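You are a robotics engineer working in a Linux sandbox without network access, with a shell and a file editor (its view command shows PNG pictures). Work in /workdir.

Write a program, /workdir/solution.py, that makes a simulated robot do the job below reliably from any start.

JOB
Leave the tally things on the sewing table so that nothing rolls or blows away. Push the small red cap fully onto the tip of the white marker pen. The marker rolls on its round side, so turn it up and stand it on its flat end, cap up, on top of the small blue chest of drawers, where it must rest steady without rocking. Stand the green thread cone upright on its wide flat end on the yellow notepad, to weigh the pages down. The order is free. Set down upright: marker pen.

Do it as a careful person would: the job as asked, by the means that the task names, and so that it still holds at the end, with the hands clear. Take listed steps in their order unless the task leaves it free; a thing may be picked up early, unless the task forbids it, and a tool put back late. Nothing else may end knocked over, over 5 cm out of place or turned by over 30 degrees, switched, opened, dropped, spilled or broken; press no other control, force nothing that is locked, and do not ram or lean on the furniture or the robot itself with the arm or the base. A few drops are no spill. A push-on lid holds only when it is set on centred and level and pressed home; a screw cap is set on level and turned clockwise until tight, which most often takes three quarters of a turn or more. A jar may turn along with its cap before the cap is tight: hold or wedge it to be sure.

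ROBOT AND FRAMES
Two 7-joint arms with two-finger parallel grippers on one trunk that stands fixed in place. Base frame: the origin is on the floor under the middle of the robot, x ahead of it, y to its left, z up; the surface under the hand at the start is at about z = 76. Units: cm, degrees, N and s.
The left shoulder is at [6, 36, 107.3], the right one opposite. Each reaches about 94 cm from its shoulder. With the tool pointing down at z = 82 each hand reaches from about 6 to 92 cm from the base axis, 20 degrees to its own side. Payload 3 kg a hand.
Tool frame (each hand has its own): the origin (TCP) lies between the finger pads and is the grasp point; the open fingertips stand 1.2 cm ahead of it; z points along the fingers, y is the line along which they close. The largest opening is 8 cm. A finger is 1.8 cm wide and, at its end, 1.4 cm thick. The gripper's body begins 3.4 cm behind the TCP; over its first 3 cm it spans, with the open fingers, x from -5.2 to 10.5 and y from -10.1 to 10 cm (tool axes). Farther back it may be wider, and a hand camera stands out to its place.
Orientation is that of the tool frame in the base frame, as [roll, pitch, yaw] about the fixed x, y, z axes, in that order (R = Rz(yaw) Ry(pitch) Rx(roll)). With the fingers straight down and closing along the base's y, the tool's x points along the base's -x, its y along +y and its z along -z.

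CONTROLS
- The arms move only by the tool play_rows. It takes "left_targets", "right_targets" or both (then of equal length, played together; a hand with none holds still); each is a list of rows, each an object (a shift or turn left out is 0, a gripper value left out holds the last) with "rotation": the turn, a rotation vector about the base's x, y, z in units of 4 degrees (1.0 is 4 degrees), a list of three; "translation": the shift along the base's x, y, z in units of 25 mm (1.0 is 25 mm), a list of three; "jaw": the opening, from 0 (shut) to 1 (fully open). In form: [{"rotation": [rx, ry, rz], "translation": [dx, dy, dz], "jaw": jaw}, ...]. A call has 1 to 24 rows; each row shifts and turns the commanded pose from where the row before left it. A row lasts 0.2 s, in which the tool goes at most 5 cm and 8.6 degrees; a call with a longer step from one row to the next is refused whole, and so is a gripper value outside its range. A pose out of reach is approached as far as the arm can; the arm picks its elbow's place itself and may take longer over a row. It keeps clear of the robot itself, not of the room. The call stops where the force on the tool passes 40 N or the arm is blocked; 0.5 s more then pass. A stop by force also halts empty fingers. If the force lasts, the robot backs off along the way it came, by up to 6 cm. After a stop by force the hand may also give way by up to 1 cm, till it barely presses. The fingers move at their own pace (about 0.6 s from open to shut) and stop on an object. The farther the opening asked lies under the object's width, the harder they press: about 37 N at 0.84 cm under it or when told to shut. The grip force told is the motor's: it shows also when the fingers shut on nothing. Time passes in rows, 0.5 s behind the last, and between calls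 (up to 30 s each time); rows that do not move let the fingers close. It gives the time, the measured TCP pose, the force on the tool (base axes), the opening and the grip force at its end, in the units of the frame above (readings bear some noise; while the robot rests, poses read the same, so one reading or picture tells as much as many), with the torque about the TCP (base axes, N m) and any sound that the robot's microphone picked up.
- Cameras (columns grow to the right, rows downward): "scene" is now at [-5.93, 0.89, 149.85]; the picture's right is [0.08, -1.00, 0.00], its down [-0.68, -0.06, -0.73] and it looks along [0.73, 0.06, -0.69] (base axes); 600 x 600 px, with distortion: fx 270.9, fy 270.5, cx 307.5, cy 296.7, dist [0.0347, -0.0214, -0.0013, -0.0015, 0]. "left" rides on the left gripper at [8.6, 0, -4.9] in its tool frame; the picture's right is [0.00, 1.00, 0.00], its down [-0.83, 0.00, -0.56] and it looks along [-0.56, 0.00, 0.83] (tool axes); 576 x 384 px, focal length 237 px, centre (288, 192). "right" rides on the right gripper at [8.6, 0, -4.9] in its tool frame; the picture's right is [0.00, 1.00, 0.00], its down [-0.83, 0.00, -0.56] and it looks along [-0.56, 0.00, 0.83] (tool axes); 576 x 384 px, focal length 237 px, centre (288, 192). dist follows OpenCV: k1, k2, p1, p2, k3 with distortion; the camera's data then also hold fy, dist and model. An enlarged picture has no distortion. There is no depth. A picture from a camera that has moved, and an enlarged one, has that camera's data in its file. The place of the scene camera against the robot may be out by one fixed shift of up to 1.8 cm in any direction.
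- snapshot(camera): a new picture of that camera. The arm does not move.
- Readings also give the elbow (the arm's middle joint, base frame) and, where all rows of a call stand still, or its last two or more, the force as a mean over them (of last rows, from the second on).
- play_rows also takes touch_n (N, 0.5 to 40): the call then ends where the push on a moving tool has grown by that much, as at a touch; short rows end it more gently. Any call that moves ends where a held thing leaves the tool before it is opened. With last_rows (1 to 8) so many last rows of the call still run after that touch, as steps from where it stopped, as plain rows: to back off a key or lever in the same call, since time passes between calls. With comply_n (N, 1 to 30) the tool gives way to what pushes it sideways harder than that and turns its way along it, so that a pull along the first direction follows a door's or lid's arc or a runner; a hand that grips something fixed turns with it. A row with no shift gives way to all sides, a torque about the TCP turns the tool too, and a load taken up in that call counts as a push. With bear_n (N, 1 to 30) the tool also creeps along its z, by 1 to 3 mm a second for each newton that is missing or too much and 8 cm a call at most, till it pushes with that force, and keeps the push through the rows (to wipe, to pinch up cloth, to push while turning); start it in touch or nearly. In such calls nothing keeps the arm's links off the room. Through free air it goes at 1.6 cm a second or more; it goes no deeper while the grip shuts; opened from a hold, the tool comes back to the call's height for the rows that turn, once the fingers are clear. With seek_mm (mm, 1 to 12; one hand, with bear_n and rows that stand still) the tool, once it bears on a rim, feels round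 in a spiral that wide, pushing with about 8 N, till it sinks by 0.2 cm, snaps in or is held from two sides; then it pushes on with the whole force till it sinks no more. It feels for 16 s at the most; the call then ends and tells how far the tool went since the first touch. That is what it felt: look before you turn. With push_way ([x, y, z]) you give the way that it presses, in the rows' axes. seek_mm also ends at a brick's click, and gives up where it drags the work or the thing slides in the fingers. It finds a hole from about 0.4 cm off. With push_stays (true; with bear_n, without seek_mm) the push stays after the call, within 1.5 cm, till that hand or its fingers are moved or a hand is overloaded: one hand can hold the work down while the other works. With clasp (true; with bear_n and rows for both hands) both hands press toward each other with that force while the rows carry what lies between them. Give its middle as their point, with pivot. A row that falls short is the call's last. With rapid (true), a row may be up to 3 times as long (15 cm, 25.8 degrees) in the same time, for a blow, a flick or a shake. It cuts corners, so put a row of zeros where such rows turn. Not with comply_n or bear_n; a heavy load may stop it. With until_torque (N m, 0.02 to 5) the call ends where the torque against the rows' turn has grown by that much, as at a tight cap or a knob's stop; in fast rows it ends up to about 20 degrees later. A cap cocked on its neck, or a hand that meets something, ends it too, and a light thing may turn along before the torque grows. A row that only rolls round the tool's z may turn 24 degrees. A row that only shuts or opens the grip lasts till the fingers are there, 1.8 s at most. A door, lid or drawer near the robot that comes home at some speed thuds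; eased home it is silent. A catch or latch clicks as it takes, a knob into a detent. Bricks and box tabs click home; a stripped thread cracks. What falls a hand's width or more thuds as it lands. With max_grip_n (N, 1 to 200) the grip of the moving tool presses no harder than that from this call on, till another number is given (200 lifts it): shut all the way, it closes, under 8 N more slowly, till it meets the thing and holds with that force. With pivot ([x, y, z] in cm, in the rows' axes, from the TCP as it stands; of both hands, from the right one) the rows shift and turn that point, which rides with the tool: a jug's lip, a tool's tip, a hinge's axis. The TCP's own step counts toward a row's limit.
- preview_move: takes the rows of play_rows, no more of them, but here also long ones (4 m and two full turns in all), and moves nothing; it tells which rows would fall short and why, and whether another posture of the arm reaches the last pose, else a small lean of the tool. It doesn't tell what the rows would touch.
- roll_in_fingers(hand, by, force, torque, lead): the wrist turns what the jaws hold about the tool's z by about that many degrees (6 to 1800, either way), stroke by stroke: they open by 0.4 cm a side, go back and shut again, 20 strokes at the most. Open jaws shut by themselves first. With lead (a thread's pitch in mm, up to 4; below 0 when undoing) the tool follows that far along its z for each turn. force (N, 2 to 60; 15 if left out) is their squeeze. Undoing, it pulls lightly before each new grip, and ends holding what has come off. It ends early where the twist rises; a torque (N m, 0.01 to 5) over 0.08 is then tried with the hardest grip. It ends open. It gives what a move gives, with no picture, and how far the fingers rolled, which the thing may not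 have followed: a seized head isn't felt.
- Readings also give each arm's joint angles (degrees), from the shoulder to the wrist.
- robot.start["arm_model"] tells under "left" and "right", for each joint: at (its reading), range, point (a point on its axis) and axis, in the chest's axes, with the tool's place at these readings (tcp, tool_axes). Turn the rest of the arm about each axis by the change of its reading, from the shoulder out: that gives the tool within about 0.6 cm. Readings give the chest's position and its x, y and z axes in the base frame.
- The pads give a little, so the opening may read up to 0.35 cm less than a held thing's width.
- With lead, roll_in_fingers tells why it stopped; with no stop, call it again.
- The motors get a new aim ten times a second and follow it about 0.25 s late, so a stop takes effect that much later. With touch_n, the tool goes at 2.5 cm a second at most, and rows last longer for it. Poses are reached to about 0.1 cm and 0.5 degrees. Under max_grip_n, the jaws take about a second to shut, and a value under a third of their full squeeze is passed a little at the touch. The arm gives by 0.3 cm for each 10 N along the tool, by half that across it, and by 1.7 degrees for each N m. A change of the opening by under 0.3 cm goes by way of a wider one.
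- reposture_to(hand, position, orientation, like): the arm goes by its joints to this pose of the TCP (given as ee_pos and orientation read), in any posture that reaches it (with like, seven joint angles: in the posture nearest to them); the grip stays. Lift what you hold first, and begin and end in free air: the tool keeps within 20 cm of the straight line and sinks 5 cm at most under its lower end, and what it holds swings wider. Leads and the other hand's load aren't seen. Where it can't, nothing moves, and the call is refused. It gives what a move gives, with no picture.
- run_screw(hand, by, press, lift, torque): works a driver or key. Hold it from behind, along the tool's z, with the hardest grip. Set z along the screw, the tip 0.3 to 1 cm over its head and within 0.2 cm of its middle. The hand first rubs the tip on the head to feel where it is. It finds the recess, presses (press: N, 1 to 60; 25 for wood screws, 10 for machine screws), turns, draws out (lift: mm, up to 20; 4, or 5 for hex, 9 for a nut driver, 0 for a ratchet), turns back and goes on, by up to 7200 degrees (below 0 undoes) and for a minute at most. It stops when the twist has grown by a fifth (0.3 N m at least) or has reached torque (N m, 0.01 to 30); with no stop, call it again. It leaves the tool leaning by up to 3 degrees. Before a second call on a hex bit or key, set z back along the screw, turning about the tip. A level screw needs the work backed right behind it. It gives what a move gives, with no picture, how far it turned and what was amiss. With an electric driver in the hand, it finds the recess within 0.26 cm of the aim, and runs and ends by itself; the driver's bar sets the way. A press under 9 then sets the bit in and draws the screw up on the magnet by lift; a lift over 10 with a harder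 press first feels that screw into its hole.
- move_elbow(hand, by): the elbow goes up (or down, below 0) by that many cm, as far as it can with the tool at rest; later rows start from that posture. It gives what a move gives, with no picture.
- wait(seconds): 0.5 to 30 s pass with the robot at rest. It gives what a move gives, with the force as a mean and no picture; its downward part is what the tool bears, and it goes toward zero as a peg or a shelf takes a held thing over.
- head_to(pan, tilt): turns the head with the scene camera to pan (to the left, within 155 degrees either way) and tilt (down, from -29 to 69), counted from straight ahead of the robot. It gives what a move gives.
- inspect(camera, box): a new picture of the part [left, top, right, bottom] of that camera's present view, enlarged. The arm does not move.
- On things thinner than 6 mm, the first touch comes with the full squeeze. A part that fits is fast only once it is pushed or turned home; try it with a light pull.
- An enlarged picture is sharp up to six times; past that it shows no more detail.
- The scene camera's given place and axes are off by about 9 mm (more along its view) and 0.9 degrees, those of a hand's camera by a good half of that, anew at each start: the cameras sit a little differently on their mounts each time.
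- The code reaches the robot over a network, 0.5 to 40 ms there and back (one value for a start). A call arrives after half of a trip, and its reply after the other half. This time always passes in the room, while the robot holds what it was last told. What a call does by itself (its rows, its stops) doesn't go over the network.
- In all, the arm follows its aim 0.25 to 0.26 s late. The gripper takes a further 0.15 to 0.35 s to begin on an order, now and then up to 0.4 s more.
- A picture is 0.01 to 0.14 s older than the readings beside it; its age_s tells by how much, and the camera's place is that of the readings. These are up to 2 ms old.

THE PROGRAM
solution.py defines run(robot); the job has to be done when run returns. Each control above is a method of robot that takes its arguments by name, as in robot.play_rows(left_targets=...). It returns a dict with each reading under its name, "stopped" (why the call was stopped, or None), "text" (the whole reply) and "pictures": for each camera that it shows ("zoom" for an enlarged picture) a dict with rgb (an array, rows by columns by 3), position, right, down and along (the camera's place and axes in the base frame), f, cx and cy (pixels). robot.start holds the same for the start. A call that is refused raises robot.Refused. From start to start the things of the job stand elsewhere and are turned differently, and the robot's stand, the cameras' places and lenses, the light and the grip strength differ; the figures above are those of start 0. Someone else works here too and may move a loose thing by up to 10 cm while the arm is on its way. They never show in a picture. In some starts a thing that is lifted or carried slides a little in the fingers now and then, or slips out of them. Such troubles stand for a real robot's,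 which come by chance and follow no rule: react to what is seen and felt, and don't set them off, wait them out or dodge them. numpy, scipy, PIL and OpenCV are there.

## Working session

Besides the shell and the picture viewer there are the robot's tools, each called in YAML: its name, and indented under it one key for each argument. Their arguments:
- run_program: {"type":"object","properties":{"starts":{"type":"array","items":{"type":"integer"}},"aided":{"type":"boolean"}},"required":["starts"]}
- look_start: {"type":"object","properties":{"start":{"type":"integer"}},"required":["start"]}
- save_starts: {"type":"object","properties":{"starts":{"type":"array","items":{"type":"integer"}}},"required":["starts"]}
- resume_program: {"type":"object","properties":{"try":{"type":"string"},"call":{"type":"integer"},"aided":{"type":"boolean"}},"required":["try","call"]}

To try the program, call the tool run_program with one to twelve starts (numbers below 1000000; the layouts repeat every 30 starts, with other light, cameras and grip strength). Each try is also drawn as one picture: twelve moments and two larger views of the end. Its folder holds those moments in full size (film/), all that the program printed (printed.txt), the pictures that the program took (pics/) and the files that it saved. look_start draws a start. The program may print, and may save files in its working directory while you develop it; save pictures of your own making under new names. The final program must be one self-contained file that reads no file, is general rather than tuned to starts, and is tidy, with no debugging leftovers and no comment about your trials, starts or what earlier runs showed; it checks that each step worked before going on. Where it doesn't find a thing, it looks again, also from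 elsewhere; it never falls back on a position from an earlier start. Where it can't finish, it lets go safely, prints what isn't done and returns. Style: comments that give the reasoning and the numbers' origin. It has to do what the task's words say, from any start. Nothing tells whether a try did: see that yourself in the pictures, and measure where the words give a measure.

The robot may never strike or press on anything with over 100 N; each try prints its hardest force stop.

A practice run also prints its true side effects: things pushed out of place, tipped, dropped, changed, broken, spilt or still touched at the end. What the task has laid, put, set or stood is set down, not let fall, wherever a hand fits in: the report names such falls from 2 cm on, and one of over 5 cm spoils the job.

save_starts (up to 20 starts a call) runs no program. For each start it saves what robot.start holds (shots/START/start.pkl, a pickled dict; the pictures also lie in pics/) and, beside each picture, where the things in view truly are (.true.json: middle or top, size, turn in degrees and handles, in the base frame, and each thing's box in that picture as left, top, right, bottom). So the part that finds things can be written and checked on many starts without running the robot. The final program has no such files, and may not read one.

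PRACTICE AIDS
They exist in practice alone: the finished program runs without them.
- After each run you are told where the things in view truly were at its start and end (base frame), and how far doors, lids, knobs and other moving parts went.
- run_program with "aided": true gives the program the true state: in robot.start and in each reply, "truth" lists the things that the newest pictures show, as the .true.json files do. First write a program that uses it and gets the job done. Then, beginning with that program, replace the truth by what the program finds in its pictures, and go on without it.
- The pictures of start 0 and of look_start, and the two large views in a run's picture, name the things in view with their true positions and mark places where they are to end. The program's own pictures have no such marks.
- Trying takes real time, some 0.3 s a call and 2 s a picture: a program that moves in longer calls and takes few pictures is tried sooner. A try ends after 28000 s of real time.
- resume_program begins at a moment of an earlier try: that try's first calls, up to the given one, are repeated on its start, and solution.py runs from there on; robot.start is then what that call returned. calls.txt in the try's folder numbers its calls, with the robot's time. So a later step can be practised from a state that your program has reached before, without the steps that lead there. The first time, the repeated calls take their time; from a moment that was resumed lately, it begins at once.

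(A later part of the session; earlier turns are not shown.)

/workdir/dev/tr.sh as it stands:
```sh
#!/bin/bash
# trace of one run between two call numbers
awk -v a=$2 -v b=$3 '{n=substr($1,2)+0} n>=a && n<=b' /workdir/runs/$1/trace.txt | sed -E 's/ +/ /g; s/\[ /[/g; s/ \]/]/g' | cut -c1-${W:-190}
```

```bash
cd /workdir && cat src/d_room.py
```

```text
# ---------------------------------------------------------------- what is where

# The table and what is fixed to it, in its frame and as measured in the pictures: two corners of a
# box, and a padding that includes 1.5 cm for the error of that frame.
FIXTURES = (((0, -90, -10), (150, 90, 0), 0.0),             # top, widened over the trolley beside it
            ((15, -4, 0), (15, -4, 53), 2.5),               # thread stand: pole and crossbar,
            ((5, -4, 50), (25, -4, 50), 2.5),
            ((5.5, -6.5, 7), (10.5, -1.5, 7), 3.2),         # the empty disc and its pin,
            ((8, -4, 7), (8, -4, 15), 2.0),
            ((20, -6, 7), (24, -2, 16), 4.0),               # the disc with the red cone
            ((35, 15.5, 16), (38.5, 23.5, 24.5), 1.5),      # handwheel
            ((38, 13, 0), (90, 28, 30), 1.5))               # sewing machine
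RED_FIXTURES = ((22, -4, 10), (22, -4, 13), (22, -4, 16), (58, -7, 2), (66, -7, 2))     # that cone, and the brush
HANDLES = ((8, -3.5, 1), (10.5, 3.5, 8.5), 0.3)     # in the chest's frame
WORK_AREA = ((0, -40, 0), (60, 40, 12.5), 1.0)      # kept clear of while a thing is unaccounted for
FLOORS = (TABLE_Z, TABLE_Z + PAD_SIZE[2], TABLE_Z + CHEST_SIZE[2])
# From 28 cm a hand's camera takes in some 40 cm of table, so views of these spots cover the work area.
SURVEY_SPOTS = ((12, 22), (12, -22), (32, -22), (30, 20), (10, 0), (50, -20), (30, 35), (45, 0))


class Room:
    """What is known of the table and the loose things on it, and the ways to learn more."""

    def __init__(self, robot):
        self.robot = robot
        self.arms = [Arm(robot, "left"), Arm(robot, "right")]
        self.random = np.random.default_rng(0)
        pictures = robot.start["pictures"]
        self.cameras = {name: Camera(pictures[name]) for name in ("left", "right", "scene")}
        # The head's camera counts half, as its place is twice as uncertain.
        self.table = find_table([self.view(name, pictures[name]) for name in self.cameras], (1, 1, 0.5))
        self.things = [CHEST, PAD, CONE, CAP, MARKER]   # each is sought before what may be taken for it
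        self.poses = {}         # of those that are found and not held
        self.given_up = set()   # those that a whole search did not find
        self.drawer_sides = (0, 180)    # both count until the chest's front or back has been seen
        self.restlessness = 0   # a random price on each choice, so that a mistake is not repeated

    def missing(self):
        held = [arm.load for arm in self.arms]
        return [shape for shape in self.things if shape not in (*self.poses, *held, *self.given_up)]

    def middle(self, shape):
        return apply(self.poses[shape], shape.middle)

    def inset(self, point, support):
        """How far a point lies within the edges of the chest's or the pad's top."""
        return (support.high - abs(apply(np.linalg.inv(self.poses[support]), point)))[:2].min()

    def floor_under(self, shape, pose):
        """The height of what would carry a thing at a pose; None beside the table or out of reach."""
        point = apply(pose, shape.length / 2 * UP)
        for support in (CHEST, PAD):
            if shape.radius and support in self.poses and self.inset(point, support) > 0:
                return TABLE_Z + support.high[2]
        x, y, _ = apply(np.linalg.inv(self.table), point)
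        return TABLE_Z if -3 < x < 53 and abs(y) < TABLE_WIDTH / 2 + 3 else None

    # ---- moving about

    def blocks(self, arm, touching=None):
        """All that an arm has to keep clear of, and where a missing thing might be."""
        blocks = [block(self.table, *fixture) for fixture in FIXTURES + (WORK_AREA,) * bool(self.missing())]
        for shape, pose in self.poses.items():
            if not shape.radius:
                lost_on_top = PEN.length * (shape is CHEST and bool({MARKER, PEN} & set(self.missing())))
                blocks.append(block(pose, shape.low, shape.high + lost_on_top * UP, 0.3 * (shape is CHEST)))
            elif shape is not touching:
                blocks.append(rod(*apply(pose, np.outer((0.5 * shape.radius, shape.length - 0.7 * shape.radius), UP)),
                                  shape.radius + 0.3))
        if CHEST in self.poses:
            blocks += [block(self.poses[CHEST] @ make_pose(turn=yaw * UP), *HANDLES) for yaw in self.drawer_sides]
        other = self.arms[arm is self.arms[0]]
        elbow, wrist = other.balls(other.joints[None], tool_balls(0))[0, :2, :3]
        return blocks + [rod(other.shoulder, elbow, 10), rod(elbow, wrist, 13), rod(wrist, other.pose[:3, 3], 12),
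                         rod(arm.shoulder, arm.shoulder - 40 * UP, 10)]

    def rehearsals(self, arm, opening, load=None, grip=None, touching=None):
        """One for the way there, and one for the last moves, which are meant to touch something."""
        return (Rehearsal(arm, self.blocks(arm), self.table, opening, load, grip),
                Rehearsal(arm, self.blocks(arm, touching), self.table, opening))

    def go(self, arm, options, costs, touching=None):
        """Takes the arm to the first pose of the best option, and gives that option's index."""
        opening = loose(arm.opening) if arm.load else arm.opening
        costs = costs + self.random.uniform(0, self.restlessness, len(options))
        found = len(options) and plan(*self.rehearsals(arm, opening, arm.load, arm.grip, touching),
                                      np.array(options), costs, self.random)
        if not found:
            raise NoWay(f"the {arm.side} arm finds no free way")
        for pose in found[1]:
            arm.move(pose)
        return found[0]

    def withdraw(self, arm):
        """Takes an empty hand straight up or back, out from among the things, and opens it."""
        rise = max(TABLE_Z + 17 - arm.pose[2, 3], 5)
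        ways = np.array([[shifted(arm.pose, rise * UP)], [backed_off(arm.pose, 8)], [shifted(arm.pose, 5 * UP)]])
        rehearsal = self.rehearsals(arm, arm.opening)[0]
        free = np.isfinite(rehearsal.follow(np.tile(arm.joints, (3, 1)), ways, np.zeros(3)))
        arm.feel(ways[free.argmax() if free.any() else -1, 0], 2.0, 2 * FIRM)
        arm.set_opening(FULL_OPENING)

    def shift_load(self, arm):
        """Raises a held thing off whatever it may touch, and turns it to get another background."""
        arm.feel(shifted(arm.pose, 2 * UP), 0.5, FIRM)
        self.go(arm, [[turned(arm.pose, yaw * UP, arm.pose[:3, 3])] for yaw in (-25, 25, 0)], np.array([0, 0, 50]))

    def park(self, arm):
        """Out of the other arm's way and well over the things, with the table in the camera's view."""
        places = np.array(list(itertools.product((32, 24, 40), (40, 30, 52, 64), (110, 104, 118))))
        options = [[tool_pose(place * (1, arm.outwards, 1), 0, 10)] for place in places]
        self.go(arm, options, np.linalg.norm(places - places[0], axis=1))

    def look(self, arm, point, distance, swing=0, tilt=15):
        """Shows the camera a point, as near to a wished view as the arm and the room allow.

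        The fingers fill the lower third of the picture, so the point is brought to the middle of
        the rest, which is 22 degrees from the fingers' direction.
        """
        ways = np.array(list(itertools.product(range(-80, 81, 20), range(0, 61, 15), (0, 5, 12))))
        bearing = heading_of(point - arm.shoulder)
        aside = max(np.tan(np.radians(22)) * (distance - CAMERA_PLACE[2]) - CAMERA_PLACE[0], 0)
        tools = np.array([tool_pose(point, bearing + yaw, pitch) @ make_pose((aside, 0, -distance - more))
                          for yaw, pitch, more in ways])
        lenses = np.array([apply(tool, CAMERA_PLACE) for tool in tools])
        lines = point + np.linspace(0.3, 1, 15)[:, None] * (lenses[:, None] - point)
        hidden = (self.rehearsals(arm, 0)[0].distances(lines) < 0).any(1).sum(1)
        self.go(arm, tools[:, None], abs(ways - (swing, tilt, 0)) @ (0.8, 0.8, 3) + 50 * hidden)

    def red_backdrop(self, shape, tools, poses):
        """A price for each view from a tool pose in which a red thing would be lost against more red."""
        lenses = np.array([apply(tool, CAMERA_PLACE) for tool in tools])
        rays = np.array([unit(apply(pose, shape.middle) - lens) for pose, lens in zip(poses, lenses)])
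        to_red = apply(self.table, RED_FIXTURES)[:, None] - lenses
        along = np.maximum((to_red * rays).sum(2, keepdims=True), 0)
        aside = np.linalg.norm(to_red - along * rays, axis=2).min(0)
        return 40 * (shape.colour == "red") * (aside < 6)

    def nearest_arm(self, *points):
        """The empty-handed arm with the shortest reach to some points."""
        return min((arm for arm in self.arms if not arm.load),
                   key=lambda arm: np.linalg.norm(np.array(points) - arm.shoulder, axis=1).max())

    # ---- seeing

    def view(self, name, picture, with_load=True):
        """A picture in which the arms, and mostly what they hold, count as hiding the rest."""
        balls = []
        for arm in self.arms:
            on_tool = tool_balls(arm.opening, arm.load if with_load else None, arm.grip)
            balls += [*placed(arm.pose[None], on_tool)[0], *arm.balls(arm.joints[None], on_tool[:0])[0]]
            if arm.load is CAP and not with_load and MARKER in self.poses:      # red behind red has no edge
                balls += [(*apply(self.poses[MARKER], z * UP), 0.6) for z in np.linspace(BARREL_TOP, 12, 5)]
        return View(picture, self.cameras[name], balls)

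    def snapshot(self, name, with_load=True):
        return self.view(name, self.robot.snapshot(camera=name)["pictures"][name], with_load)

    def close_up(self, name, wide, shape, pose, with_load=True):
        """An enlargement, up to the six times that stay sharp, of a thing and 1 cm around it."""
        pixel, depth = wide.project(apply(pose, shape.middle))
        share = max(2 * wide.f * (shape.reach + 1) / depth / wide.size.min(), 1 / 6)
        if share > 0.7:
            return wide
        half = share * wide.size / 2
        centre = np.clip(pixel, half, wide.size - half)
        box = np.rint([*(centre - half), *(centre + half)]).astype(int).tolist()
        return self.view(name, self.robot.inspect(camera=name, box=box)["pictures"]["zoom"], with_load)

    def guesses(self, shape, wide, pixel, area):
        """Poses of a thing at rest that would roughly explain a patch of its colour."""
        poses = [centred(shape, pose, wide, pixel) for floor in FLOORS
                 for pose in resting_poses(shape, wide, pixel, floor)
                 if self.floor_under(shape, pose) == floor and 0.3 < area / (wide.drawn(shape, pose).sum() + 1) < 2.5]
        return [pose for pose in poses if wide.overlap(shape, pose) > 0.3]

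    def candidates(self, shape, wide):
        """Lists of poses to try for a thing: where it was, then one list for each unclaimed patch."""
        if shape in self.poses and wide.overlap(shape, self.poses[shape], expected=True) > 0.15:
            yield [self.poses[shape]]
        claims = [wide.drawn(other, pose) for other, pose in self.poses.items()
                  if other is not shape and other.colour == shape.colour]
        for pixel, area in wide.blobs(shape.colour):
            if not any(claim[round(pixel[1]), round(pixel[0])] for claim in claims):
                yield self.guesses(shape, wide, pixel, area)

    def sight(self, shape, name, wide):
        """Measures a thing in a camera's present view; gives the picture that showed it, or None.

        A right pose in a clear view overlaps by 0.9 to 0.99, so from about there on no other is tried.
        """
        known, best, found = self.poses.get(shape), shape.match, None
        enough = 0.6 if known is None or shape.radius else 0.3
        convincing = 0.84 * (shape.colour == "red")     # bits of the brush or the pad's binding reach 0.8
        for guesses in filter(None, self.candidates(shape, wide)):
            view = self.close_up(name, wide, shape, guesses[0])
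            for guess in sorted(guesses, key=lambda pose: -view.overlap(shape, pose))[:7]:
                pose = fit(shape, guess, [view], freedom_at_rest(shape, guess))
                # A part of the outline confirms a thing where it was, but does not place it anew.
                stayed = guess is known and np.linalg.norm(pose[:3, 3] - known[:3, 3]) < 1.5
                toppled = known is not None and stands(known) and not stands(pose)
                overlap = view.overlap(shape, pose, stayed) + 0.015 * stayed - 0.05 * toppled
                if overlap > best and (stayed or overlap > convincing and view.share_seen(shape, pose) > enough):
                    best, found, self.poses[shape] = overlap, view, pose
                if best > 0.97:
                    break
            if best > 0.88:
                break
        if shape is CAP and best > 0.88 and not stands(self.poses[CAP]):
            self.poses[CAP] = mouth_checked(self.poses[CAP], found)
        if shape is CHEST and best > 0.85:
            ways = [self.poses[CHEST] @ make_pose(turn=yaw * UP) for yaw in (0, 180)]
            overlaps = [found.overlap(CHEST, way) for way in ways]
            if np.ptp(overlaps) > 0.05:
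                self.poses[CHEST], self.drawer_sides = ways[np.argmax(overlaps)], (0,)
        return found

    def search(self, name):
        """Seeks all missing things in a camera's present view."""
        if self.missing():
            wide = self.snapshot(name)
            for shape in self.missing():
                self.sight(shape, name, wide)

    def find(self, *needed):
        """Seeks what is missing: with the hands as they stand, under where a thing was last held,
        from one place after another, and at last with the head's camera."""
        self.given_up -= set(needed)
        for arm in self.arms:
            self.search(arm.side)
        points = [arm.lost_at * (1, 1, 0) + FLOORS[1] * UP for arm in self.arms if arm.lost_at is not None]
        for point in points + [apply(self.table, (*spot, 3)) for spot in SURVEY_SPOTS]:
            if self.missing():
                arm = self.nearest_arm(point)
                with contextlib.suppress(NoWay):
                    self.look(arm, point, 28, swing=self.random.choice((-20, 0, 20)))
                self.search(arm.side)
        if self.missing():
            near = apply(self.table, (20, 0, 0)) - self.robot.start["pictures"]["scene"]["position"]
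            self.robot.head_to(pan=heading_of(near), tilt=angle_between(near, near * (1, 1, 0)))
            self.search("scene")
        self.given_up |= set(self.missing())
        for shape in self.given_up.intersection(needed):
            raise Setback(f"cannot find the {shape.name}")

    def lose(self, shape):
        """Gives up a thing's place, so that it is sought anew; with a load, the chest's and the pad's stay."""
        if shape.radius or not any(arm.load for arm in self.arms):
            del self.poses[shape]
        raise Setback(f"the {shape.name} is not where it was")

    def examine(self, arm, shape, closer=0, swing=0, tilt=15):
        """Takes a look at all of a thing; again if it is somewhere else, and from aside if it is hidden."""
        for other_swing in (swing - 50, swing + 50, None):
            aim = self.middle(shape)
            self.look(arm, aim, 1.5 * shape.reach + 9 - closer, swing, tilt)
            view = self.sight(shape, arm.side, self.snapshot(arm.side))
            if view is None:
                swing = other_swing
            elif np.linalg.norm(self.middle(shape) - aim) < 3:
                break
        return view or self.lose(shape)

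    def calibrate(self, arm, shape):
        """Finds how a hand's camera really sits, from one thing seen from four sides and distances."""
        camera = self.cameras[arm.side]
        if camera.landmark in (shape, CAP):     # the small, sharp cap gives the best result
            return
        views = [self.examine(arm, shape, closer, swing=swing, tilt=tilt)
                 for closer, swing, tilt in ((-3, -40, 15), (0, 0, 45), (-3, 40, 15), (4, 0, 0))]
        pose = self.poses[shape]
        pose = fit(shape, pose, views, freedom_at_rest(shape, pose), slack=1, calibrate=True)
        if min(view.overlap(shape, pose, expected=True) for view in views) < shape.match + 0.1:
            camera.mount = np.zeros(6)
            raise Setback(f"the views of the {shape.name} disagree")
        self.poses[shape], camera.landmark = pose, shape

    def confirm(self, arm, shape, tolerance=1.5):
        """Measures a thing again, and any small one near the hand that looks out of place."""
        before = dict(self.poses)
        wide = self.snapshot(arm.side)
        if not self.sight(shape, arm.side, wide):
            self.lose(shape)
        for other, pose in before.items():
            near = other is not shape and other.radius and np.linalg.norm(pose[:3, 3] - arm.pose[:3, 3]) < 22
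            if near and wide.share_seen(other, pose) > 0.7 and wide.overlap(other, pose, expected=True) < 0.4:
                self.sight(other, arm.side, wide)
            shift = np.linalg.norm(apply(pose, other.middle) - self.middle(other))
            turn = angle_between(pose[:3, 2], self.poses[other][:3, 2])
            if shift > (tolerance if other is shape else 1.5) or turn > 10:
                raise Setback(f"the {other.name} has moved")

    def measure_load(self, arm, freedom=CARRIED):
        """Finds how the held thing sits in the fingers; if not as it did, tries slides and swivels.

        A cap held from above is taken not to swivel: that would hardly change its outline, and
        its weight gives it no cause to.
        """
        shape, pose = arm.load, arm.pose @ arm.grip
        foot, axis = arm.grip[:3, 3], arm.grip[:3, 2]
        pads = arm.pose @ make_pose(foot - (foot @ axis) * axis, (0, heading_of(axis[::-2]), 0))
        swivels = range(-40, 41, 8) if shape is CONE or axis[2] > -0.6 else (0,)
        wide = self.snapshot(arm.side, False)

        def attempts():
            yield pose, freedom
            yield pose, SLIPPED
            slid = [pads @ make_pose(turn=(0, swivel, 0)) @ make_pose(slide * UP) @ np.linalg.inv(pads) @ pose
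                    for slide in np.arange(-3, 2.1, 0.5) for swivel in swivels]
            for guess in sorted(slid, key=lambda guess: -wide.overlap(shape, guess, expected=True))[:2]:
                yield guess, SLIPPED

        best, found = shape.match, None
        for guess, allowed in attempts():
            if guess is not pose or allowed is freedom:
                view = self.close_up(arm.side, wide, shape, guess, False)
            fitted = fit(shape, guess, [view], np.multiply(allowed, (1, 1, 1, 1, any(swivels), 1, 1)), frame=pads)
            overlap = view.overlap(shape, fitted, expected=True) - 0.02 * (allowed is SLIPPED)
            if overlap > best:
                best, found = overlap, fitted
            if best > 0.9:
                break
        if found is None:
            raise Setback(f"cannot see how the {shape.name} sits in the fingers")
        arm.grip = np.linalg.inv(arm.pose) @ found

    def measure_lean(self, arm, spot):
        """Corrects the held pen's lean by where its foot is, if the camera sees past the cap.

        On a line along the chest's top, away from the camera, the white foot is the steepest rise
        of brightness: 7 to 18 % in half a millimetre, where shade makes 3 % at the most.
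        """
        view = self.snapshot(arm.side)
        away = (spot - view.pose()[:3, 3]) * (1, 1, 0)
        line = spot + np.arange(-3.5, 2, 0.05)[:, None] * unit(away)
        light = map_coordinates(view.rgb[..., 0], view.project(line)[0].T[::-1], order=1, mode="nearest")
        rises = np.gradient(np.log(light + 5))
        if np.linalg.norm(away) > 5 and rises.max() > 0.05:
            pose, foot = arm.pose @ arm.grip, line[rises.argmax()] + PEN.radius * unit(away)
            cap = apply(pose, PEN.middle)
            arm.grip = np.linalg.inv(arm.pose) @ swung(pose, cap - foot, cap)
```

```bash
cd /workdir && cat src/e_job.py
```

```text
# ---------------------------------------------------------------- the job

HOVER = 3.0     # a carried thing's height over its floor: clears the pad by about 2 cm
LEAN = 17.0     # of the cap as it meets the marker's neck
OUT, DRAW = 0.4, 0.35   # its shifts to the low side and back: the aim's error, 0.3 cm, and a little more
SPINS = range(0, 360, 15)
SLEWS = (0, -10, 10, -20, 20, -30, 30)      # at 30 degrees the open pads pass a marker by 0.6 cm


def righted(pose, place):
    """A nearly upright pose made quite upright by the least turn, with its foot at a place."""
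    return shifted(swung(pose, UP, pose[:3, 3]), place - pose[:3, 3])


def approach(tool):
    """The poses of a pick: stand off, grip, lift."""
    return [backed_off(tool, 8), tool, shifted(tool, HOVER * UP)]


def placings(spots, grip):
    """Options for standing a held thing at some spots, turned any way: hover, set down, withdraw."""
    tools = [make_pose(spot, spin * UP) @ np.linalg.inv(grip) for spot in spots for spin in SPINS]
    return np.array([approach(tool)[::-1] for tool in tools]), np.zeros(len(tools))


class Job:
    """The steps of the job.  Each may be begun again after a setback, from the state it finds."""

    def __init__(self, robot):
        self.robot, self.room = robot, Room(robot)
        self.arm = self.room.arms[0]    # the one at work
        self.troubles = (Setback, robot.Refused)
        self.cap_home = False
        self.taken = None               # the held thing's pose before it was lifted, and the tool's
        self.stood = set()              # what was set down by hand, as against fallen into place

    def use_arm(self, *shapes):
        """Chooses the arm that reaches some things best, and parks the other."""
        room = self.room
        room.find(*shapes)
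        if not self.arm.load:
            self.arm = room.nearest_arm(*map(room.middle, shapes))
            room.park(room.arms[self.arm is room.arms[0]])
        return self.arm

    # ---- where things can go

    def placings_on(self, support, shape, grip):
        """Options for standing a held thing on the chest or the pad, the nearer its middle the better."""
        leeway = support.high[:2] - 5.5     # keeps even the cone's foot 2 cm from the edges
        offsets = np.array([(*(leeway * share * level(heading)[:2]), support.high[2])
                            for share, step in ((0, 360), (0.5, 45), (1, 45)) for heading in range(0, 360, step)])
        options, costs = placings(apply(self.room.poses[support], offsets), grip)
        costs += np.repeat(4 * np.linalg.norm(offsets[:, :2], axis=1), len(SPINS))
        return options, costs + self.room.red_backdrop(shape, options[:, 0], options[:, 0] @ grip)

    def cappings(self, grip):
        """Options for putting the held cap on: stand off with the nib in view, hover, lean, push home."""
        marker = self.room.poses[MARKER]
        neck = apply(marker, NECK_TOP * UP)
        options, costs = placings([apply(marker, BARREL_TOP * UP)], grip)
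        options = np.array([[away, shifted(home, 5 * UP),
                             turned(shifted(home, (NECK_TOP - BARREL_TOP) * UP), -LEAN * home[:3, 1], neck), home]
                            for _, home, away in options])
        return options, (costs + self.room.red_backdrop(MARKER, options[:, 0], [marker] * len(options))
                         + self.room.red_backdrop(CAP, options[:, 1], options[:, 1] @ grip))

    def spots_near(self, point):
        """The nearest places on the bare table, well within its edges, priced by their distance."""
        room = self.room
        spots = apply(room.table, list(itertools.product(range(9, 40, 4), range(-30, 31, 5), (0,))))
        spots = [spot for spot in spots if all(room.inset(spot, s) < -5 for s in (PAD, CHEST) if s in room.poses)]
        spots = np.array(sorted(spots, key=lambda spot: np.linalg.norm(spot - point))[:20])
        return spots, np.linalg.norm(spots - point, axis=1)

    def stands_on(self, shape, support):
        """Whether a thing was stood on a support and is still upright, 1 cm or more from its edges."""
        if shape not in self.stood or shape not in self.room.poses:
            return False
        pose = self.room.poses[shape]
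        return stands(pose) and self.room.inset(pose[:3, 3], support) > shape.radius + 1

    # ---- taking hold

    def gripping(self, shape, pose, height, tilt):
        """The tool's pose for a grip on a thing at rest, with the pads side by side."""
        tool = pose @ tool_pose(height * UP, 0 if stands(pose) else heading_of(pose[2, :2]), tilt)
        # The fingertips stand up to 1.5 cm under the TCP, and must clear the floor.
        tool[2, 3] = max(tool[2, 3], (self.room.floor_under(shape, pose) or TABLE_Z) + 1.55)
        return tool

    def grasps(self, shape, height, tilt, slews=SLEWS):
        """Tool poses and prices for one grip: from all sides of a standing thing, and over a lying
        one slewed by some angles, which may keep the wide hand off the chest."""
        room, pose = self.room, self.room.poses[shape]
        tool = self.gripping(shape, pose, height, tilt)
        if tool[2, 2] > -0.1:
            return
        axis = apply(pose, np.outer(np.linspace(0, shape.length, 7), UP))
        surroundings = room.rehearsals(self.arm, 0, touching=shape)[1]
        for yaw in SPINS if stands(pose) else slews:
            about = turned(np.eye(4), yaw * UP, tool[:3, 3])
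            if stands(pose):
                # A pad that meets the clip at a slant would spin the cap.
                to_clip = angle_between(abs((about @ tool)[:3, 1] @ pose[:3, :3]), (1, 0, 0))
                yield about @ tool, 10 * (shape is CAP and 10 < to_clip < 55)
            else:
                # The closing pads swing the thing square to them, which must not knock anything.
                swing = (yaw + 90) % 180 - 90
                swung_axis = apply(turned(np.eye(4), swing * UP, tool[:3, 3]), axis)
                if swing == 0 or surroundings.distances(swung_axis).min() > 0.5:
                    yield about @ tool, abs(swing)

    def reaimed(self, tool, shape, tolerance):
        """A grip's tool pose, moved along with a new measurement of the thing."""
        before = self.room.poses[shape]
        self.room.confirm(self.arm, shape, tolerance)
        pose = self.room.poses[shape]
        if not stands(pose):
            tool = turned(tool, (heading_of(pose[:3, 2]) - heading_of(before[:3, 2])) * UP, before[:3, 3])
        return shifted(tool, pose[:3, 3] - before[:3, 3])

    def take(self, shape, grasps):
        """Grips a thing at the best of some priced tool poses.

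        The aim is corrected twice on the way in.  Two such looks at a thing at rest agree to about
        0.1 cm, so at 0.3 cm it is rolling or sliding, and the hand does not go on.
        """
        room, arm = self.room, self.arm
        tools, prices = zip(*grasps)
        tool = tools[room.go(arm, [approach(tool) for tool in tools], np.array(prices), shape)]
        tool = self.reaimed(tool, shape, 1.5)
        arm.move(backed_off(tool, 7))
        tool = self.reaimed(tool, shape, 0.3)
        pose = room.poses[shape]
        touched = arm.feel(backed_off(tool, 1.2), 0.5, FIRM) or arm.feel(tool, 0.2, FIRM)
        if touched and np.linalg.norm(arm.pose[:3, 3] - tool[:3, 3]) > 0.5:
            raise Setback(f"the fingers met something on their way to the {shape.name}")
        if stands(pose) and room.snapshot(arm.side).overlap(shape, pose, expected=True) < 0.45:
            raise Setback(f"the {shape.name} is not between the fingers")
        if not stands(pose):    # under 8 N the fingers close slowly, and flick nothing that lies askew
            arm.play([{"jaw": 0}], max_grip_n=7)
        arm.play([{"jaw": 0}], max_grip_n=200)
        if arm.opening < shape.radius:
            arm.set_opening(loose(2 * shape.radius))
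            raise Setback(f"the fingers missed the {shape.name}")
        grip = np.linalg.inv(arm.pose) @ room.poses.pop(shape)
        arm.load, arm.grip = shape, swung(grip, grip[:3, 2] * (1, 0, 1), np.zeros(3))   # flat pads swing it square
        self.taken = arm.pose @ arm.grip, arm.pose
        self.stood.discard(shape)

    def lift(self):
        self.arm.move(shifted(self.arm.pose, HOVER * UP), 0.5)

    def pick(self, shape, onward):
        """Lifts a thing by a grip that suits what is to follow; onward gives that grip's options."""
        room, arm = self.room, self.arm
        arm.set_opening(loose(2 * shape.radius))
        grasps = []
        for height, tilt, price in shape.grips(room.poses[shape]):
            grip = np.linalg.inv(tool_pose(height * UP, 0, tilt))
            price += screen(*room.rehearsals(arm, arm.opening, shape, grip, MARKER), *onward(grip))[0].min()
            grasps += [(tool, price + extra) for tool, extra in self.grasps(shape, height, tilt)]
        try:
            self.take(shape, grasps)
        except NoWay:
            self.move_clear(shape)
            raise Setback(f"the {shape.name} was in an awkward place and had to be moved first") from None
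        room.measure_load(arm, JUST_GRIPPED)
        self.lift()

    def move_clear(self, shape):
        """Takes a thing by any grip that there is room for, the more from above and the nearer its
        middle the better, and lays it where there is more.  If there is none, pushes it."""
        slews = SLEWS + tuple(slew + 180 for slew in SLEWS)
        grasps = [(tool, price + 2 * abs(height - shape.length / 2) + 30 * np.hypot(*tool[:2, 2]))
                  for height in np.linspace(1.2, shape.high[2] - 1.2, 5) for tilt in range(-145, 46, 12)
                  if shape.clears_palm(height, tilt) for tool, price in self.grasps(shape, height, tilt, slews)]
        try:
            self.take(shape, grasps)
        except NoWay:
            self.nudge(shape)
        else:
            self.lift()
            self.lay_down()

    def nudge(self, shape):
        """Pushes a thing towards open ground with the shut fingertips.

        Only a hand that stands square to the chest gets close to it, so all ways count from there.
        """
        room, arm, pose = self.room, self.arm, self.room.poses[shape]
        arm.set_opening(0)
        far, near = room.rehearsals(arm, 0, touching=shape)
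        floor = room.floor_under(shape, pose) or TABLE_Z
        points = apply(pose, np.outer(np.linspace(shape.radius, shape.length - shape.radius, 3), UP))
        points[:, 2] = floor + 1.8      # for the TCP: the tips then pass 0.3 to 0.6 cm over the floor
        headings = heading_of(room.poses.get(CHEST, room.table)[:3, 0]) + np.arange(0, 360, 15)
        hands = [tool_pose((0, 0, 0), heading, tilt) for heading in headings for tilt in (0, 28, -30, -55)]
        options, costs = [], []
        for way, length in itertools.product(map(level, headings[::2]), (3, 7)):
            track = points + np.linspace(1, length, 4)[:, None, None] * way
            if (near.distances(track).min() < 0.3 or near.edge_distance(track[-1]).min() < 5
                    or room.floor_under(shape, shifted(pose, (length + 2) * way)) != floor):
                continue
            openness = near.distances(track[-1].mean(0) + 8 * UP).min()
            for point, aside in itertools.product(np.unique(points, axis=0), (-1, 0, 1)):
                starts = make_pose(point - (shape.radius + 2.5) * way + aside * np.cross(UP, way)) @ hands
                for start in starts[far.gaps(placed(starts, far.on_tool)).min(1) > 0]:
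                    end = shifted(start, (length + 1) * way)
                    options.append([backed_off(start, 8), start, end, backed_off(end, 5)])
                    costs.append(8 * (10 - openness) + 5 * abs(aside))
        _, start, end, _ = options[room.go(arm, options, np.array(costs), shape)]
        if not arm.feel(start, 0.3, BUMP):
            arm.feel(end, 0.3, FIRM)
        arm.move(backed_off(arm.pose, 5), 1.0)

    # ---- letting go

    def let_go(self):
        """Opens the fingers and draws them back along their own line, past the thing."""
        arm = self.arm
        shape, arm.load = arm.load, None
        self.room.poses[shape] = arm.pose @ arm.grip
        arm.set_opening(loose(arm.opening))
        arm.move(backed_off(arm.pose, 8), 1.0)

    def lay_down(self):
        """Sets the held thing on the bare table as it was taken, where it is easy to take again."""
        room, arm, shape = self.room, self.arm, self.arm.load
        pose, tool = self.taken
        middle = apply(pose, shape.length / 2 * UP)
        middle[2] = room.floor_under(shape, pose) or TABLE_Z
        spots, costs = self.spots_near(middle)
        moves = [make_pose(spot, yaw * UP) @ make_pose(-middle) for spot in spots for yaw in range(0, 360, 30)]
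        again = self.gripping(shape, pose, *shape.grips(pose)[0][:2])
        ease = screen(*room.rehearsals(arm, loose(2 * shape.radius)),
                      np.array([approach(move @ again) for move in moves]), np.repeat(costs, 12))[0]
        move = moves[room.go(arm, [approach(move @ tool)[::-1] for move in moves], np.minimum(ease, 500))]
        arm.feel(shifted(move @ tool, -0.4 * UP), 0.2, TOUCH)
        self.let_go()
        if not room.sight(shape, arm.side, room.snapshot(arm.side)):
            room.lose(shape)

    def set_down(self, support):
        """Stands the held thing on the chest or the pad, lowering it until it touches."""
        room, arm, shape = self.room, self.arm, self.arm.load
        room.measure_load(arm)
        options, costs = self.placings_on(support, shape, arm.grip)
        spot = (options[room.go(arm, options, costs), 1] @ arm.grip)[:3, 3]
        room.confirm(arm, support)
        for height in (HOVER, 1):
            room.measure_load(arm)
            self.hold_upright(spot + height * UP)
        self.lower_onto(spot)

    def hold_upright(self, place):
        arm = self.arm
        arm.move(righted(arm.pose @ arm.grip, place) @ np.linalg.inv(arm.grip), 1.0)

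    def lower_onto(self, spot):
        """Lowers the held thing from 1 cm until it touches, and leaves it there."""
        arm, shape = self.arm, self.arm.load
        touched = arm.feel(shifted(arm.pose, -2.2 * UP), 0.15, TOUCH)
        if not touched or (arm.pose @ arm.grip)[2, 3] > spot[2] + 0.8:
            raise Setback(f"the {shape.name} did not touch down where it should")
        self.leave_standing(spot)

    def leave_standing(self, spot):
        """Lets go of a thing that stands at a spot, and looks whether it stays."""
        room, arm, shape = self.room, self.arm, self.arm.load
        self.let_go()
        room.poses[shape] = righted(room.poses[shape], spot)
        self.stood.add(shape)
        if not room.sight(shape, arm.side, room.snapshot(arm.side)):
            room.examine(arm, shape)    # from the side it may be lost against the red cone

    def stand_on(self, shape, support, landmark):
        """Stands a thing on the chest or the pad; the camera is first calibrated on a landmark."""
        room, arm = self.room, self.use_arm(shape, support)
        if arm.load not in (None, shape):
            self.lay_down()
        if not arm.load:
            room.calibrate(arm, landmark)
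            room.examine(arm, support)
            room.examine(arm, shape)
            self.pick(shape, lambda grip: self.placings_on(support, shape, grip))
        self.set_down(support)
        if not self.stands_on(shape, support):
            raise Setback(f"the {shape.name} does not stand on the {support.name}")

    # ---- the cap

    def hook_cap(self, scatter):
        """Works the cap's mouth over the marker's neck; says if it is on.

        The bore is only 0.2 mm wider than the flat-topped neck, finer than the arm can aim.  So
        the cap comes down leaning, draws its low rim against the neck, which centres the two,
        and is then righted step by step while it sinks.  The aim is scattered by up to some cm,
        so that a miss is not repeated.
        """
        arm = self.arm
        neck = apply(self.room.poses[MARKER], NECK_TOP * UP) + (*self.room.random.uniform(-scatter, scatter, 2), 0)
        upright = righted(arm.pose @ arm.grip, neck)
        low_side = unit(np.cross(UP, arm.pose[:3, 1]))

        def tool(height, lean=0.0, offset=0.0):
            cap = turned(upright, lean * np.cross(UP, low_side), neck)
            return shifted(cap, height * UP + offset * low_side) @ np.linalg.inv(arm.grip)

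        def height():
            return (arm.pose @ arm.grip)[2, 3] - neck[2]

        arm.move(tool(1.4), 1.0)
        if arm.feel(tool(0.35), 0.15, GRAZE):   # the nib, 0.9 cm long, should enter untouched
            return False
        arm.slide(tool(0.35, LEAN, OUT), 1.5)
        arm.feel(tool(-0.3, LEAN, OUT), 0.05, GRAZE)
        rim = height()
        arm.slide(tool(rim + 0.08, LEAN, OUT), 0.1)
        arm.slide(tool(rim + 0.08, LEAN, -DRAW), 0.1)
        arm.feel(tool(rim - 0.4, LEAN, -DRAW), 0.05, GRAZE)
        for lean, offset in ((LEAN * 2 / 3, -DRAW), (LEAN / 3, -0.77 * DRAW), (0, -0.36 * DRAW)):
            arm.slide(tool(height() + 0.03, lean, offset), 1.0)
            arm.feel(tool(height() - 0.3, lean, offset), 0.05, GRAZE)
        arm.slide(tool(height()), 0.1)
        return arm.feel(tool(-3.0), 0.12, FIRM) and height() < -0.3

    def press_cap(self):
        """Pushes the cap home, where it snaps at about 12 N; says if that was heard.

        The aim lies 2.5 cm deeper, as the arm gives and the cap may slide in the fingers.
        """
        arm = self.arm
        way = self.room.poses[MARKER][2, 3] + BARREL_TOP - (arm.pose @ arm.grip)[2, 3]
        aim = shifted(arm.pose, (way - 2.5) * UP)
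        for force in (18, 28, 32):
            resisted = arm.feel(aim, 0.15, force)
            if "snap" in "".join(arm.heard):
                return True
            if not resisted:
                raise Setback("the marker gave way under the cap")
        return False

    def put_cap_on(self):
        """Pushes the cap onto the marker, which stands on the chest."""
        room, arm = self.room, self.use_arm(MARKER, CHEST)
        if not arm.load:
            room.calibrate(arm, CAP)
            room.examine(arm, CAP)
            self.pick(CAP, self.cappings)
        room.measure_load(arm)
        room.go(arm, *self.cappings(arm.grip), MARKER)
        for scatter in (0, 0.15, 0.3):
            room.measure_load(arm)
            room.confirm(arm, MARKER)
            away, hover = arm.pose, shifted(backed_off(arm.pose, -8), 5 * UP)
            arm.move(hover)
            room.measure_load(arm)
            arm.heard.clear()
            if self.hook_cap(scatter):
                break
            arm.slide(shifted(arm.pose, (hover[2, 3] - arm.pose[2, 3]) * UP), 0.5)
            arm.move(hover)
            arm.move(away)
        else:
            raise Setback("the cap does not go on")
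        self.cap_home = self.press_cap()
        room.things = [CHEST, PAD, CONE, PEN]
        arm.load, arm.grip = PEN, arm.grip @ make_pose(-BARREL_TOP * UP)
        self.release_pen(room.poses.pop(MARKER)[:3, 3])

    def release_pen(self, spot):
        """Lets go of the capped marker, after setting it down anew if it leans.

        A cap that swivels in the fingers pushes the marker's foot aside, and at a lean of
        8 degrees the marker would topple.
        """
        room, arm = self.room, self.arm
        room.measure_load(arm)
        room.measure_lean(arm, spot)
        pose = arm.pose @ arm.grip
        spot[:2] = pose[:2, 3]
        if angle_between(pose[:3, 2], UP) < 3:
            self.leave_standing(spot)
        else:
            self.hold_upright(spot + 0.5 * UP)
            self.lower_onto(spot)

    # ---- the two halves of the job

    def ensure(self, shape, support, landmark):
        """Stands a thing on its support, unless a fresh look shows that it is there."""
        self.room.find(shape, support, landmark)
        if self.stands_on(shape, support) and not self.arm.load:
            self.room.examine(self.use_arm(shape, support), shape)
        if not self.stands_on(shape, support):
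            self.stand_on(shape, support, landmark)

    def weigh_down_pad(self):
        self.ensure(CONE, PAD, CONE)

    def cap_and_stand_marker(self):
        if PEN in self.room.things:
            self.ensure(PEN, CHEST, PEN)
        else:
            self.ensure(MARKER, CHEST, CAP)
            self.put_cap_on()

    def free_hand(self):
        """Lays down what is held; if there is no way to, lowers it where it is until it touches."""
        with contextlib.suppress(*self.troubles):
            if self.arm.load:
                self.lay_down()
        with contextlib.suppress(*self.troubles):
            if self.arm.load:
                self.arm.feel(shifted(self.arm.pose, (TABLE_Z - self.arm.pose[2, 3]) * UP), 0.3, TOUCH)
                self.let_go()

    def persist(self, step):
        """Begins a step again after each setback, 15 times at the most; says if it was done.

        A held thing is kept for two more tries, and then laid down to be taken anew.
        """
        room, stuck = self.room, 0
        for attempt in range(15):
            if sum(arm.knocks for arm in room.arms) > 2:    # the table is not as modelled: do no more harm
                break
            room.restlessness = 3 * attempt
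            try:
                step()
                return True
            except self.troubles as trouble:
                print(f"Trying again: {trouble}")
                stuck = stuck + 1 if self.arm.load else 0
                if stuck > 2 or isinstance(trouble, NoWay):
                    self.free_hand()
                with contextlib.suppress(*self.troubles):
                    if self.arm.load:
                        room.shift_load(self.arm)
                    else:
                        room.withdraw(self.arm)
        self.free_hand()
        return False


def run(robot):
    job = Job(robot)
    steps = {"the cone on the notepad": job.weigh_down_pad, "the capped marker on the chest": job.cap_and_stand_marker}
    for _ in range(2):      # the second round looks whether both still hold, and mends what does not
        undone = [name for name, step in steps.items() if not job.persist(step)]
    if not job.cap_home:
        undone.append("the cap pushed home until it snaps")
    with contextlib.suppress(*job.troubles):
        job.room.park(job.arm)
    print("Not done: " + "; ".join(undone) if undone else "Done.")
```

```bash
cd /workdir && ls runs | tail -20 && cat dev/pic.py && cat dev/trace.py && python3 dev/pic.py 037_start43:41,46,51 && dev/tr.sh 037_start43 30 56
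```

```text
034_start328
034_start329
035_start14
035_start19
035_start22
035_start5
036_start11
036_start19
036_start22
036_start26
036_start5
036_start66
037_start35
037_start38
037_start41
037_start43
037_start44
037_start49
037_start52
037_start56
# picture file for a call number (snapshot/inspect calls), by counting
import sys,glob,os
def pics(run):
    calls=[l.split() for l in open(f'/workdir/runs/{run}/calls.txt')]
    fs=sorted(f for f in glob.glob(f'/workdir/runs/{run}/pics/*.png') if not os.path.basename(f).startswith('000'))
    fs.sort(key=lambda f:int(os.path.basename(f).split('_')[0]))
    want=[int(c[0]) for c in calls if c[3] in('snapshot','inspect','head_to')]
    return dict(zip(want,fs)),len(want),len(fs)
if __name__=='__main__':
    out=[]
    for a in sys.argv[1:]:
        run,ns=a.split(':'); m,nw,nf=pics(run)
        if nw!=nf: print('count differs',run,nw,nf,file=sys.stderr)
        out+=[m[max(k for k in m if k<=int(n))] for n in ns.split(',')]
    print(' '.join(out))


# ---- development tracing
import time as _time, builtins as _b
np.set_printoptions(precision=2, suppress=True, linewidth=200)
_INJECT = {}
_state = {"n": 0, "truth": {}, "t": 0, "f": None, "t0": _time.time()}
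_N = {"chest": "small parts chest", "pad": "tally pad", "cone": "green thread cone", "cap": "marker cap", "marker": "marker pen", "capped marker": "marker pen"}
def _fmt(p): return f"{p[:3,3]} z{p[:3,2]} h{heading_of(p[:3,0]):.0f}"
def _wrap(cls, name, after):
    f = getattr(cls, name)
    def g(self, *a, **k):
        t = _time.time(); r = f(self, *a, **k); after(self, r, _time.time() - t, *a, **k); return r
    setattr(cls, name, g)
def _log(*a):
    if _state["f"]: _b.print(f"[{_state['n']} {_state['t']:.0f}s]", *a, file=_state["f"], flush=True)
def print(*a): _log("PRINT", *a)
def _tr(shape, pose):
    t = _state["truth"].get(_N[shape.name])
    if not t: return ""
    c = apply(pose, UP * (shape.length or shape.high[2]) / 2)
    return f"| err {c - t['centre']} true tilt {t.get('tilt')} yaw {t.get('yaw')}"
def _sight(s, r, dt, shape, name, wide):
    _log("sight", shape.name, name, None if r is None else f"{_fmt(s.poses[shape])} iou {r.overlap(shape, s.poses[shape]):.2f} seen {r.share_seen(shape, s.poses[shape]):.2f} {_tr(shape, s.poses[shape])}")
_wrap(Room, "sight", _sight)
_wrap(Job, "nudge", lambda s, r, dt, *a: _log("PRINT nudged"))
_wrap(Job, "move_clear", lambda s, r, dt, *a: _log("PRINT moved clear"))
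_wrap(Room, "go", lambda s, r, dt, arm, *a, **k: _log("go", arm.side, _fmt(arm.pose), np.round(arm.joints), f"{dt:.1f}s"))
_wrap(Room, "calibrate", lambda s, r, dt, arm, shape: _log("mount", s.cameras[arm.side].mount))
def _load(s, r, dt, arm, *a):
    p = arm.pose @ arm.grip; v = _state["view"]
    _log("load", arm.load.name, _fmt(arm.grip), "tilt", round(angle_between(p[:3, 2], UP), 1), "open", arm.opening, f"iou {v.overlap(arm.load, p, True):.2f}", _tr(arm.load, p))
_wrap(Room, "measure_load", _load)
_wrap(Room, "close_up", lambda s, r, dt, *a: _state.update(view=r))
def _feel(s, r, dt, goal, pace, force):
    if force == 1.5: _state["hook"].append(round(float((s.pose @ s.grip)[2, 3] - _state["job"].room.poses[MARKER][2, 3] - NECK_TOP), 2))
    elif force != 2.5 or r: _log("PRINT carry stop" if force == 2.5 else "feel", force, r, s.pose[:3, 3], "goal", goal[:3, 3], "F", s.force, np.round(s.joints))
_wrap(Arm, "feel", _feel)
def _hook(s, r, dt, *a):
    _log("PRINT hook", r, _state["hook"]); _state["hook"] = []
_wrap(Job, "hook_cap", _hook)
_wrap(Job, "__init__", lambda s, r, dt, robot: _state.update(job=s, hook=[], drop=None, drops=0, rng=np.random.default_rng(int(abs(robot.start["pictures"]["left"]["rgb"].sum())))))
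def _take(s, r, dt, shape, grasps):
    _log("PRINT take", shape.name, s.arm.side, f"grip {180 - angle_between(s.arm.grip[:3, 2], UP):.0f}", "open", s.arm.opening, "N", _state["gf"])
    hit = _state["rng"].random() < _INJECT.get(shape.name, 0) and _state["drops"] < 4
    _state["drop"] = _state["rng"].uniform(4, 24 if shape is CONE else 28) if hit else None
_wrap(Job, "take", _take)
def _lost(s, r, dt, *a):
    if _state.pop("lost", None):
        T = np.linalg.inv(s.table)
        _log("PRINT landed", [(sh.name, np.round(apply(T, apply(p, sh.length / 2 * UP))).tolist(), "up" if stands(p) else round(heading_of(T[:3, :3] @ p[:3, 2]))) for sh, p in s.poses.items() if sh.name == _state["what"]], "chest", np.round(apply(T, s.poses[CHEST][:3, 3])[:2]))
_wrap(Room, "find", _lost)
class _Robot:
    def __init__(s, robot): s._r = robot; s.start = robot.start; s.Refused = robot.Refused; s.note(robot.start, "start")
    def note(s, r, name):
        for t in [t for t in r.get("truth") or [] if t["name"] in _N.values()]:
            old = _state["truth"].get(t["name"])
            held = [a.load.name for a in _state.get("arms", []) if a.load]
            if old and np.linalg.norm(np.subtract(old["centre"], t["centre"])) > 1.0 and t["name"] not in [_N[h] for h in held]:
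                _log("TRUTH moved", t["name"], old["centre"], t["centre"], old.get("yaw"), t.get("yaw"), t.get("tilt"), name)
            _state["truth"][t["name"]] = t
    def __getattr__(s, name):
        f = getattr(s._r, name)
        def g(**k):
            arm = _state["job"].arm if "job" in _state else None
            if name == "play_rows" and k.get("touch_n") == 2.5 and _state["drop"] is not None:
                key = f"{arm.side}_targets"; rows = k[key]; step = 2.5 * np.linalg.norm(rows[0]["translation"])
                if step * len(rows) < _state["drop"]: _state["drop"] -= step * len(rows)
                else:
                    n = max(1, int(_state["drop"] / step)); _state["drop"] = None; _state["drops"] += 1
                    f(**{key: rows[:n]}); _state["n"] += 2
                    if arm.load is CONE:
                        ax = arm.pose[:3, 1] * _state["rng"].choice((-1, 1)); f(**{key: [{"rotation": ax.tolist()}] * 8}); _state["n"] += 1
                    f(**{key: [{"jaw": 1 if arm.load is CONE else (arm.opening + 0.5) / 8}] * 3})
                    k = {key: [{"jaw": 0}]}; _log("PRINT injected drop")
            r = f(**k); _state["gf"] = arm and r.get(f"{arm.side}_grip_force"); _state["n"] += name != "preview_move"; _state["t"] = r.get("time", _state["t"]); s.note(r, name)
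            if arm and arm.load and name == "play_rows" and r[f"{arm.side}_opening"] < arm.load.radius:
                _state.update(lost=True, what=arm.load.name)
                _log("PRINT lost at", np.round(apply(np.linalg.inv(_state["job"].room.table), r[f"{arm.side}_ee_pos"])), "tilt", round(angle_between(Rotation.from_euler("xyz", r[f"{arm.side}_orientation"], degrees=True).apply(arm.grip[:3, 2]), UP)))
            for l in r.get("text", "").split("\n"):
                if l.startswith("heard"): _log(l)
            if r.get("stopped") and "as much as was asked" not in r["stopped"]: _log("STOP", r["stopped"])
            return r
        return g
_wrap(Room, "__init__", lambda s, r, dt, robot: _state.update(arms=s.arms))
_run = run
def run(robot):
    _state["f"] = open("trace.txt", "w")
    _run(_Robot(robot))
    _log("END real", round(_time.time() - _state["t0"]))
_wrap(Room, "measure_lean", lambda s, r, dt, arm, spot: _log("PRINT lean", round(angle_between((arm.pose @ arm.grip)[:3, 2], UP), 1), "foot", (arm.pose @ arm.grip)[:3, 3] - spot))
_wrap(Arm, "read", lambda s, r, dt, reply: setattr(s, "force", np.array(reply[f"{s.side}_force"])))
def _tilt(s, r, dt, shape, onward):
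    if shape is CAP and _INJECT.get("tilt"):
        a = _INJECT["tilt"] * _state["rng"].choice((-1, 1)); _log("PRINT injected tilt", a)
        s.arm.grip = turned(s.arm.grip, (0, a, 0), apply(s.arm.grip, UP))
_wrap(Job, "pick", _tilt)
def _redo(s, r, dt, spot):
    for sh in list(s.stood):
        if _INJECT.get("redo") and sh not in _state.setdefault("redone", set()):
            _state["redone"].add(sh); s.stood.discard(sh); _log("PRINT injected redo", sh.name)
_wrap(Job, "leave_standing", _redo)
/workdir/runs/037_start43/pics/048_right.png /workdir/runs/037_start43/pics/054_right.png /workdir/runs/037_start43/pics/060_right.png
[32 32s] sight cone right [56.82 -30.48 76.] z[0. 0. 1.] h23 iou 0.97 seen 1.01 | err [0.02 -0.08 0.] true tilt 0 yaw 118.0
[33 35s] feel 4.0 False [56.61 -30.35 86.2] goal [56.62 -30.47 86.18] F [0. 0.3 0.] [38. 15. -29. 142. 16. 16. -2.]
[34 37s] feel 4.0 False [56.8 -30.56 85.03] goal [56.82 -30.48 85.] F [-0.6 -0.3 0.3] [35. 17. -26. 141. 20. 15. -5.]
[36 39s] PRINT take cone right grip 10 open 5.08 N 34.3
[37 39s] load cone [1.65 -0.02 8.81] z[-0.18 0. -0.98] h151 tilt 0.0 open 5.08 iou 0.98 | err [0.01 -0.04 0.12] true tilt 0 yaw 117.0
[39 41s] load cone [1.72 -0.04 8.8] z[-0.19 0. -0.98] h148 tilt 0.8 open 5.08 iou 0.98 | err [0. -0.04 0.11] true tilt 0 yaw 117.0
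[40 53s] go right [82.35 -24.51 88.86] z[0.19 -0. -0.98] h178 [25. 49. -22. 78. 20. 46. 1.] 13.8s
[41 53s] sight pad right [84.84 -24.11 76.] z[0. 0. 1.] h6 iou 0.94 seen 0.71 | err [2.94 -0.91 0.] true tilt 0 yaw 7.0
[41 53s] PRINT Trying again: the pad has moved
[42 55s] feel 4.0 False [82.28 -24.48 90.85] goal [82.35 -24.51 90.86] F [0.6 0.3 -1.8] [27. 48. -24. 78. 21. 48. 1.]
[43 57s] go right [82.36 -24.36 90.76] z[0.17 0.07 -0.98] h-157 [20. 47. -17. 78. 20. 48. -25.] 1.8s
[44 57s] load cone [1.79 -0.04 8.73] z[-0.2 0. -0.98] h157 tilt 0.4 open 5.08 iou 0.98 | err [0.02 -0.03 0.15] true tilt 1 yaw 143.0
[45 60s] go right [84.75 -24.13 88.66] z[0.18 0.07 -0.98] h-158 [19. 53. -16. 69. 20. 50. -23.] 2.5s
[46 60s] sight pad right None
[46 60s] PRINT Trying again: the pad is not where it was
[47 63s] feel 4.0 False [84.85 -24.1 90.62] goal [84.75 -24.13 90.66] F [-0.1 -0.8 -1.4] [19. 52. -16. 68. 19. 51. -23.]
[48 65s] go right [84.79 -24.1 90.74] z[0.2 -0.01 -0.98] h177 [24. 53. -23. 69. 20. 51. 3.] 1.6s
[49 65s] load cone [1.77 -0.03 8.74] z[-0.2 0. -0.98] h157 tilt 0.2 open 5.09 iou 0.98 | err [0.08 -0.04 0.12] true tilt 1 yaw 117.0
[50 67s] go right [84.94 -24.14 88.71] z[0.19 -0.02 -0.98] h172 [24. 55. -23. 68. 20. 50. 8.] 3.2s
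[51 67s] sight pad right None
[51 67s] PRINT Trying again: the pad is not where it was
[52 78s] go right [68.35 -29.35 88.03] z[0.15 -0.1 -0.98] h147 [43. 31. -36. 116. 20. 32. 28.] 11.0s
[53 82s] feel 2.0 True [68.69 -29.6 85.07] goal [68.54 -29.57 84.68] F [-0.9 0.5 -0.2] [40. 35. -34. 115. 22. 30. 27.]
```

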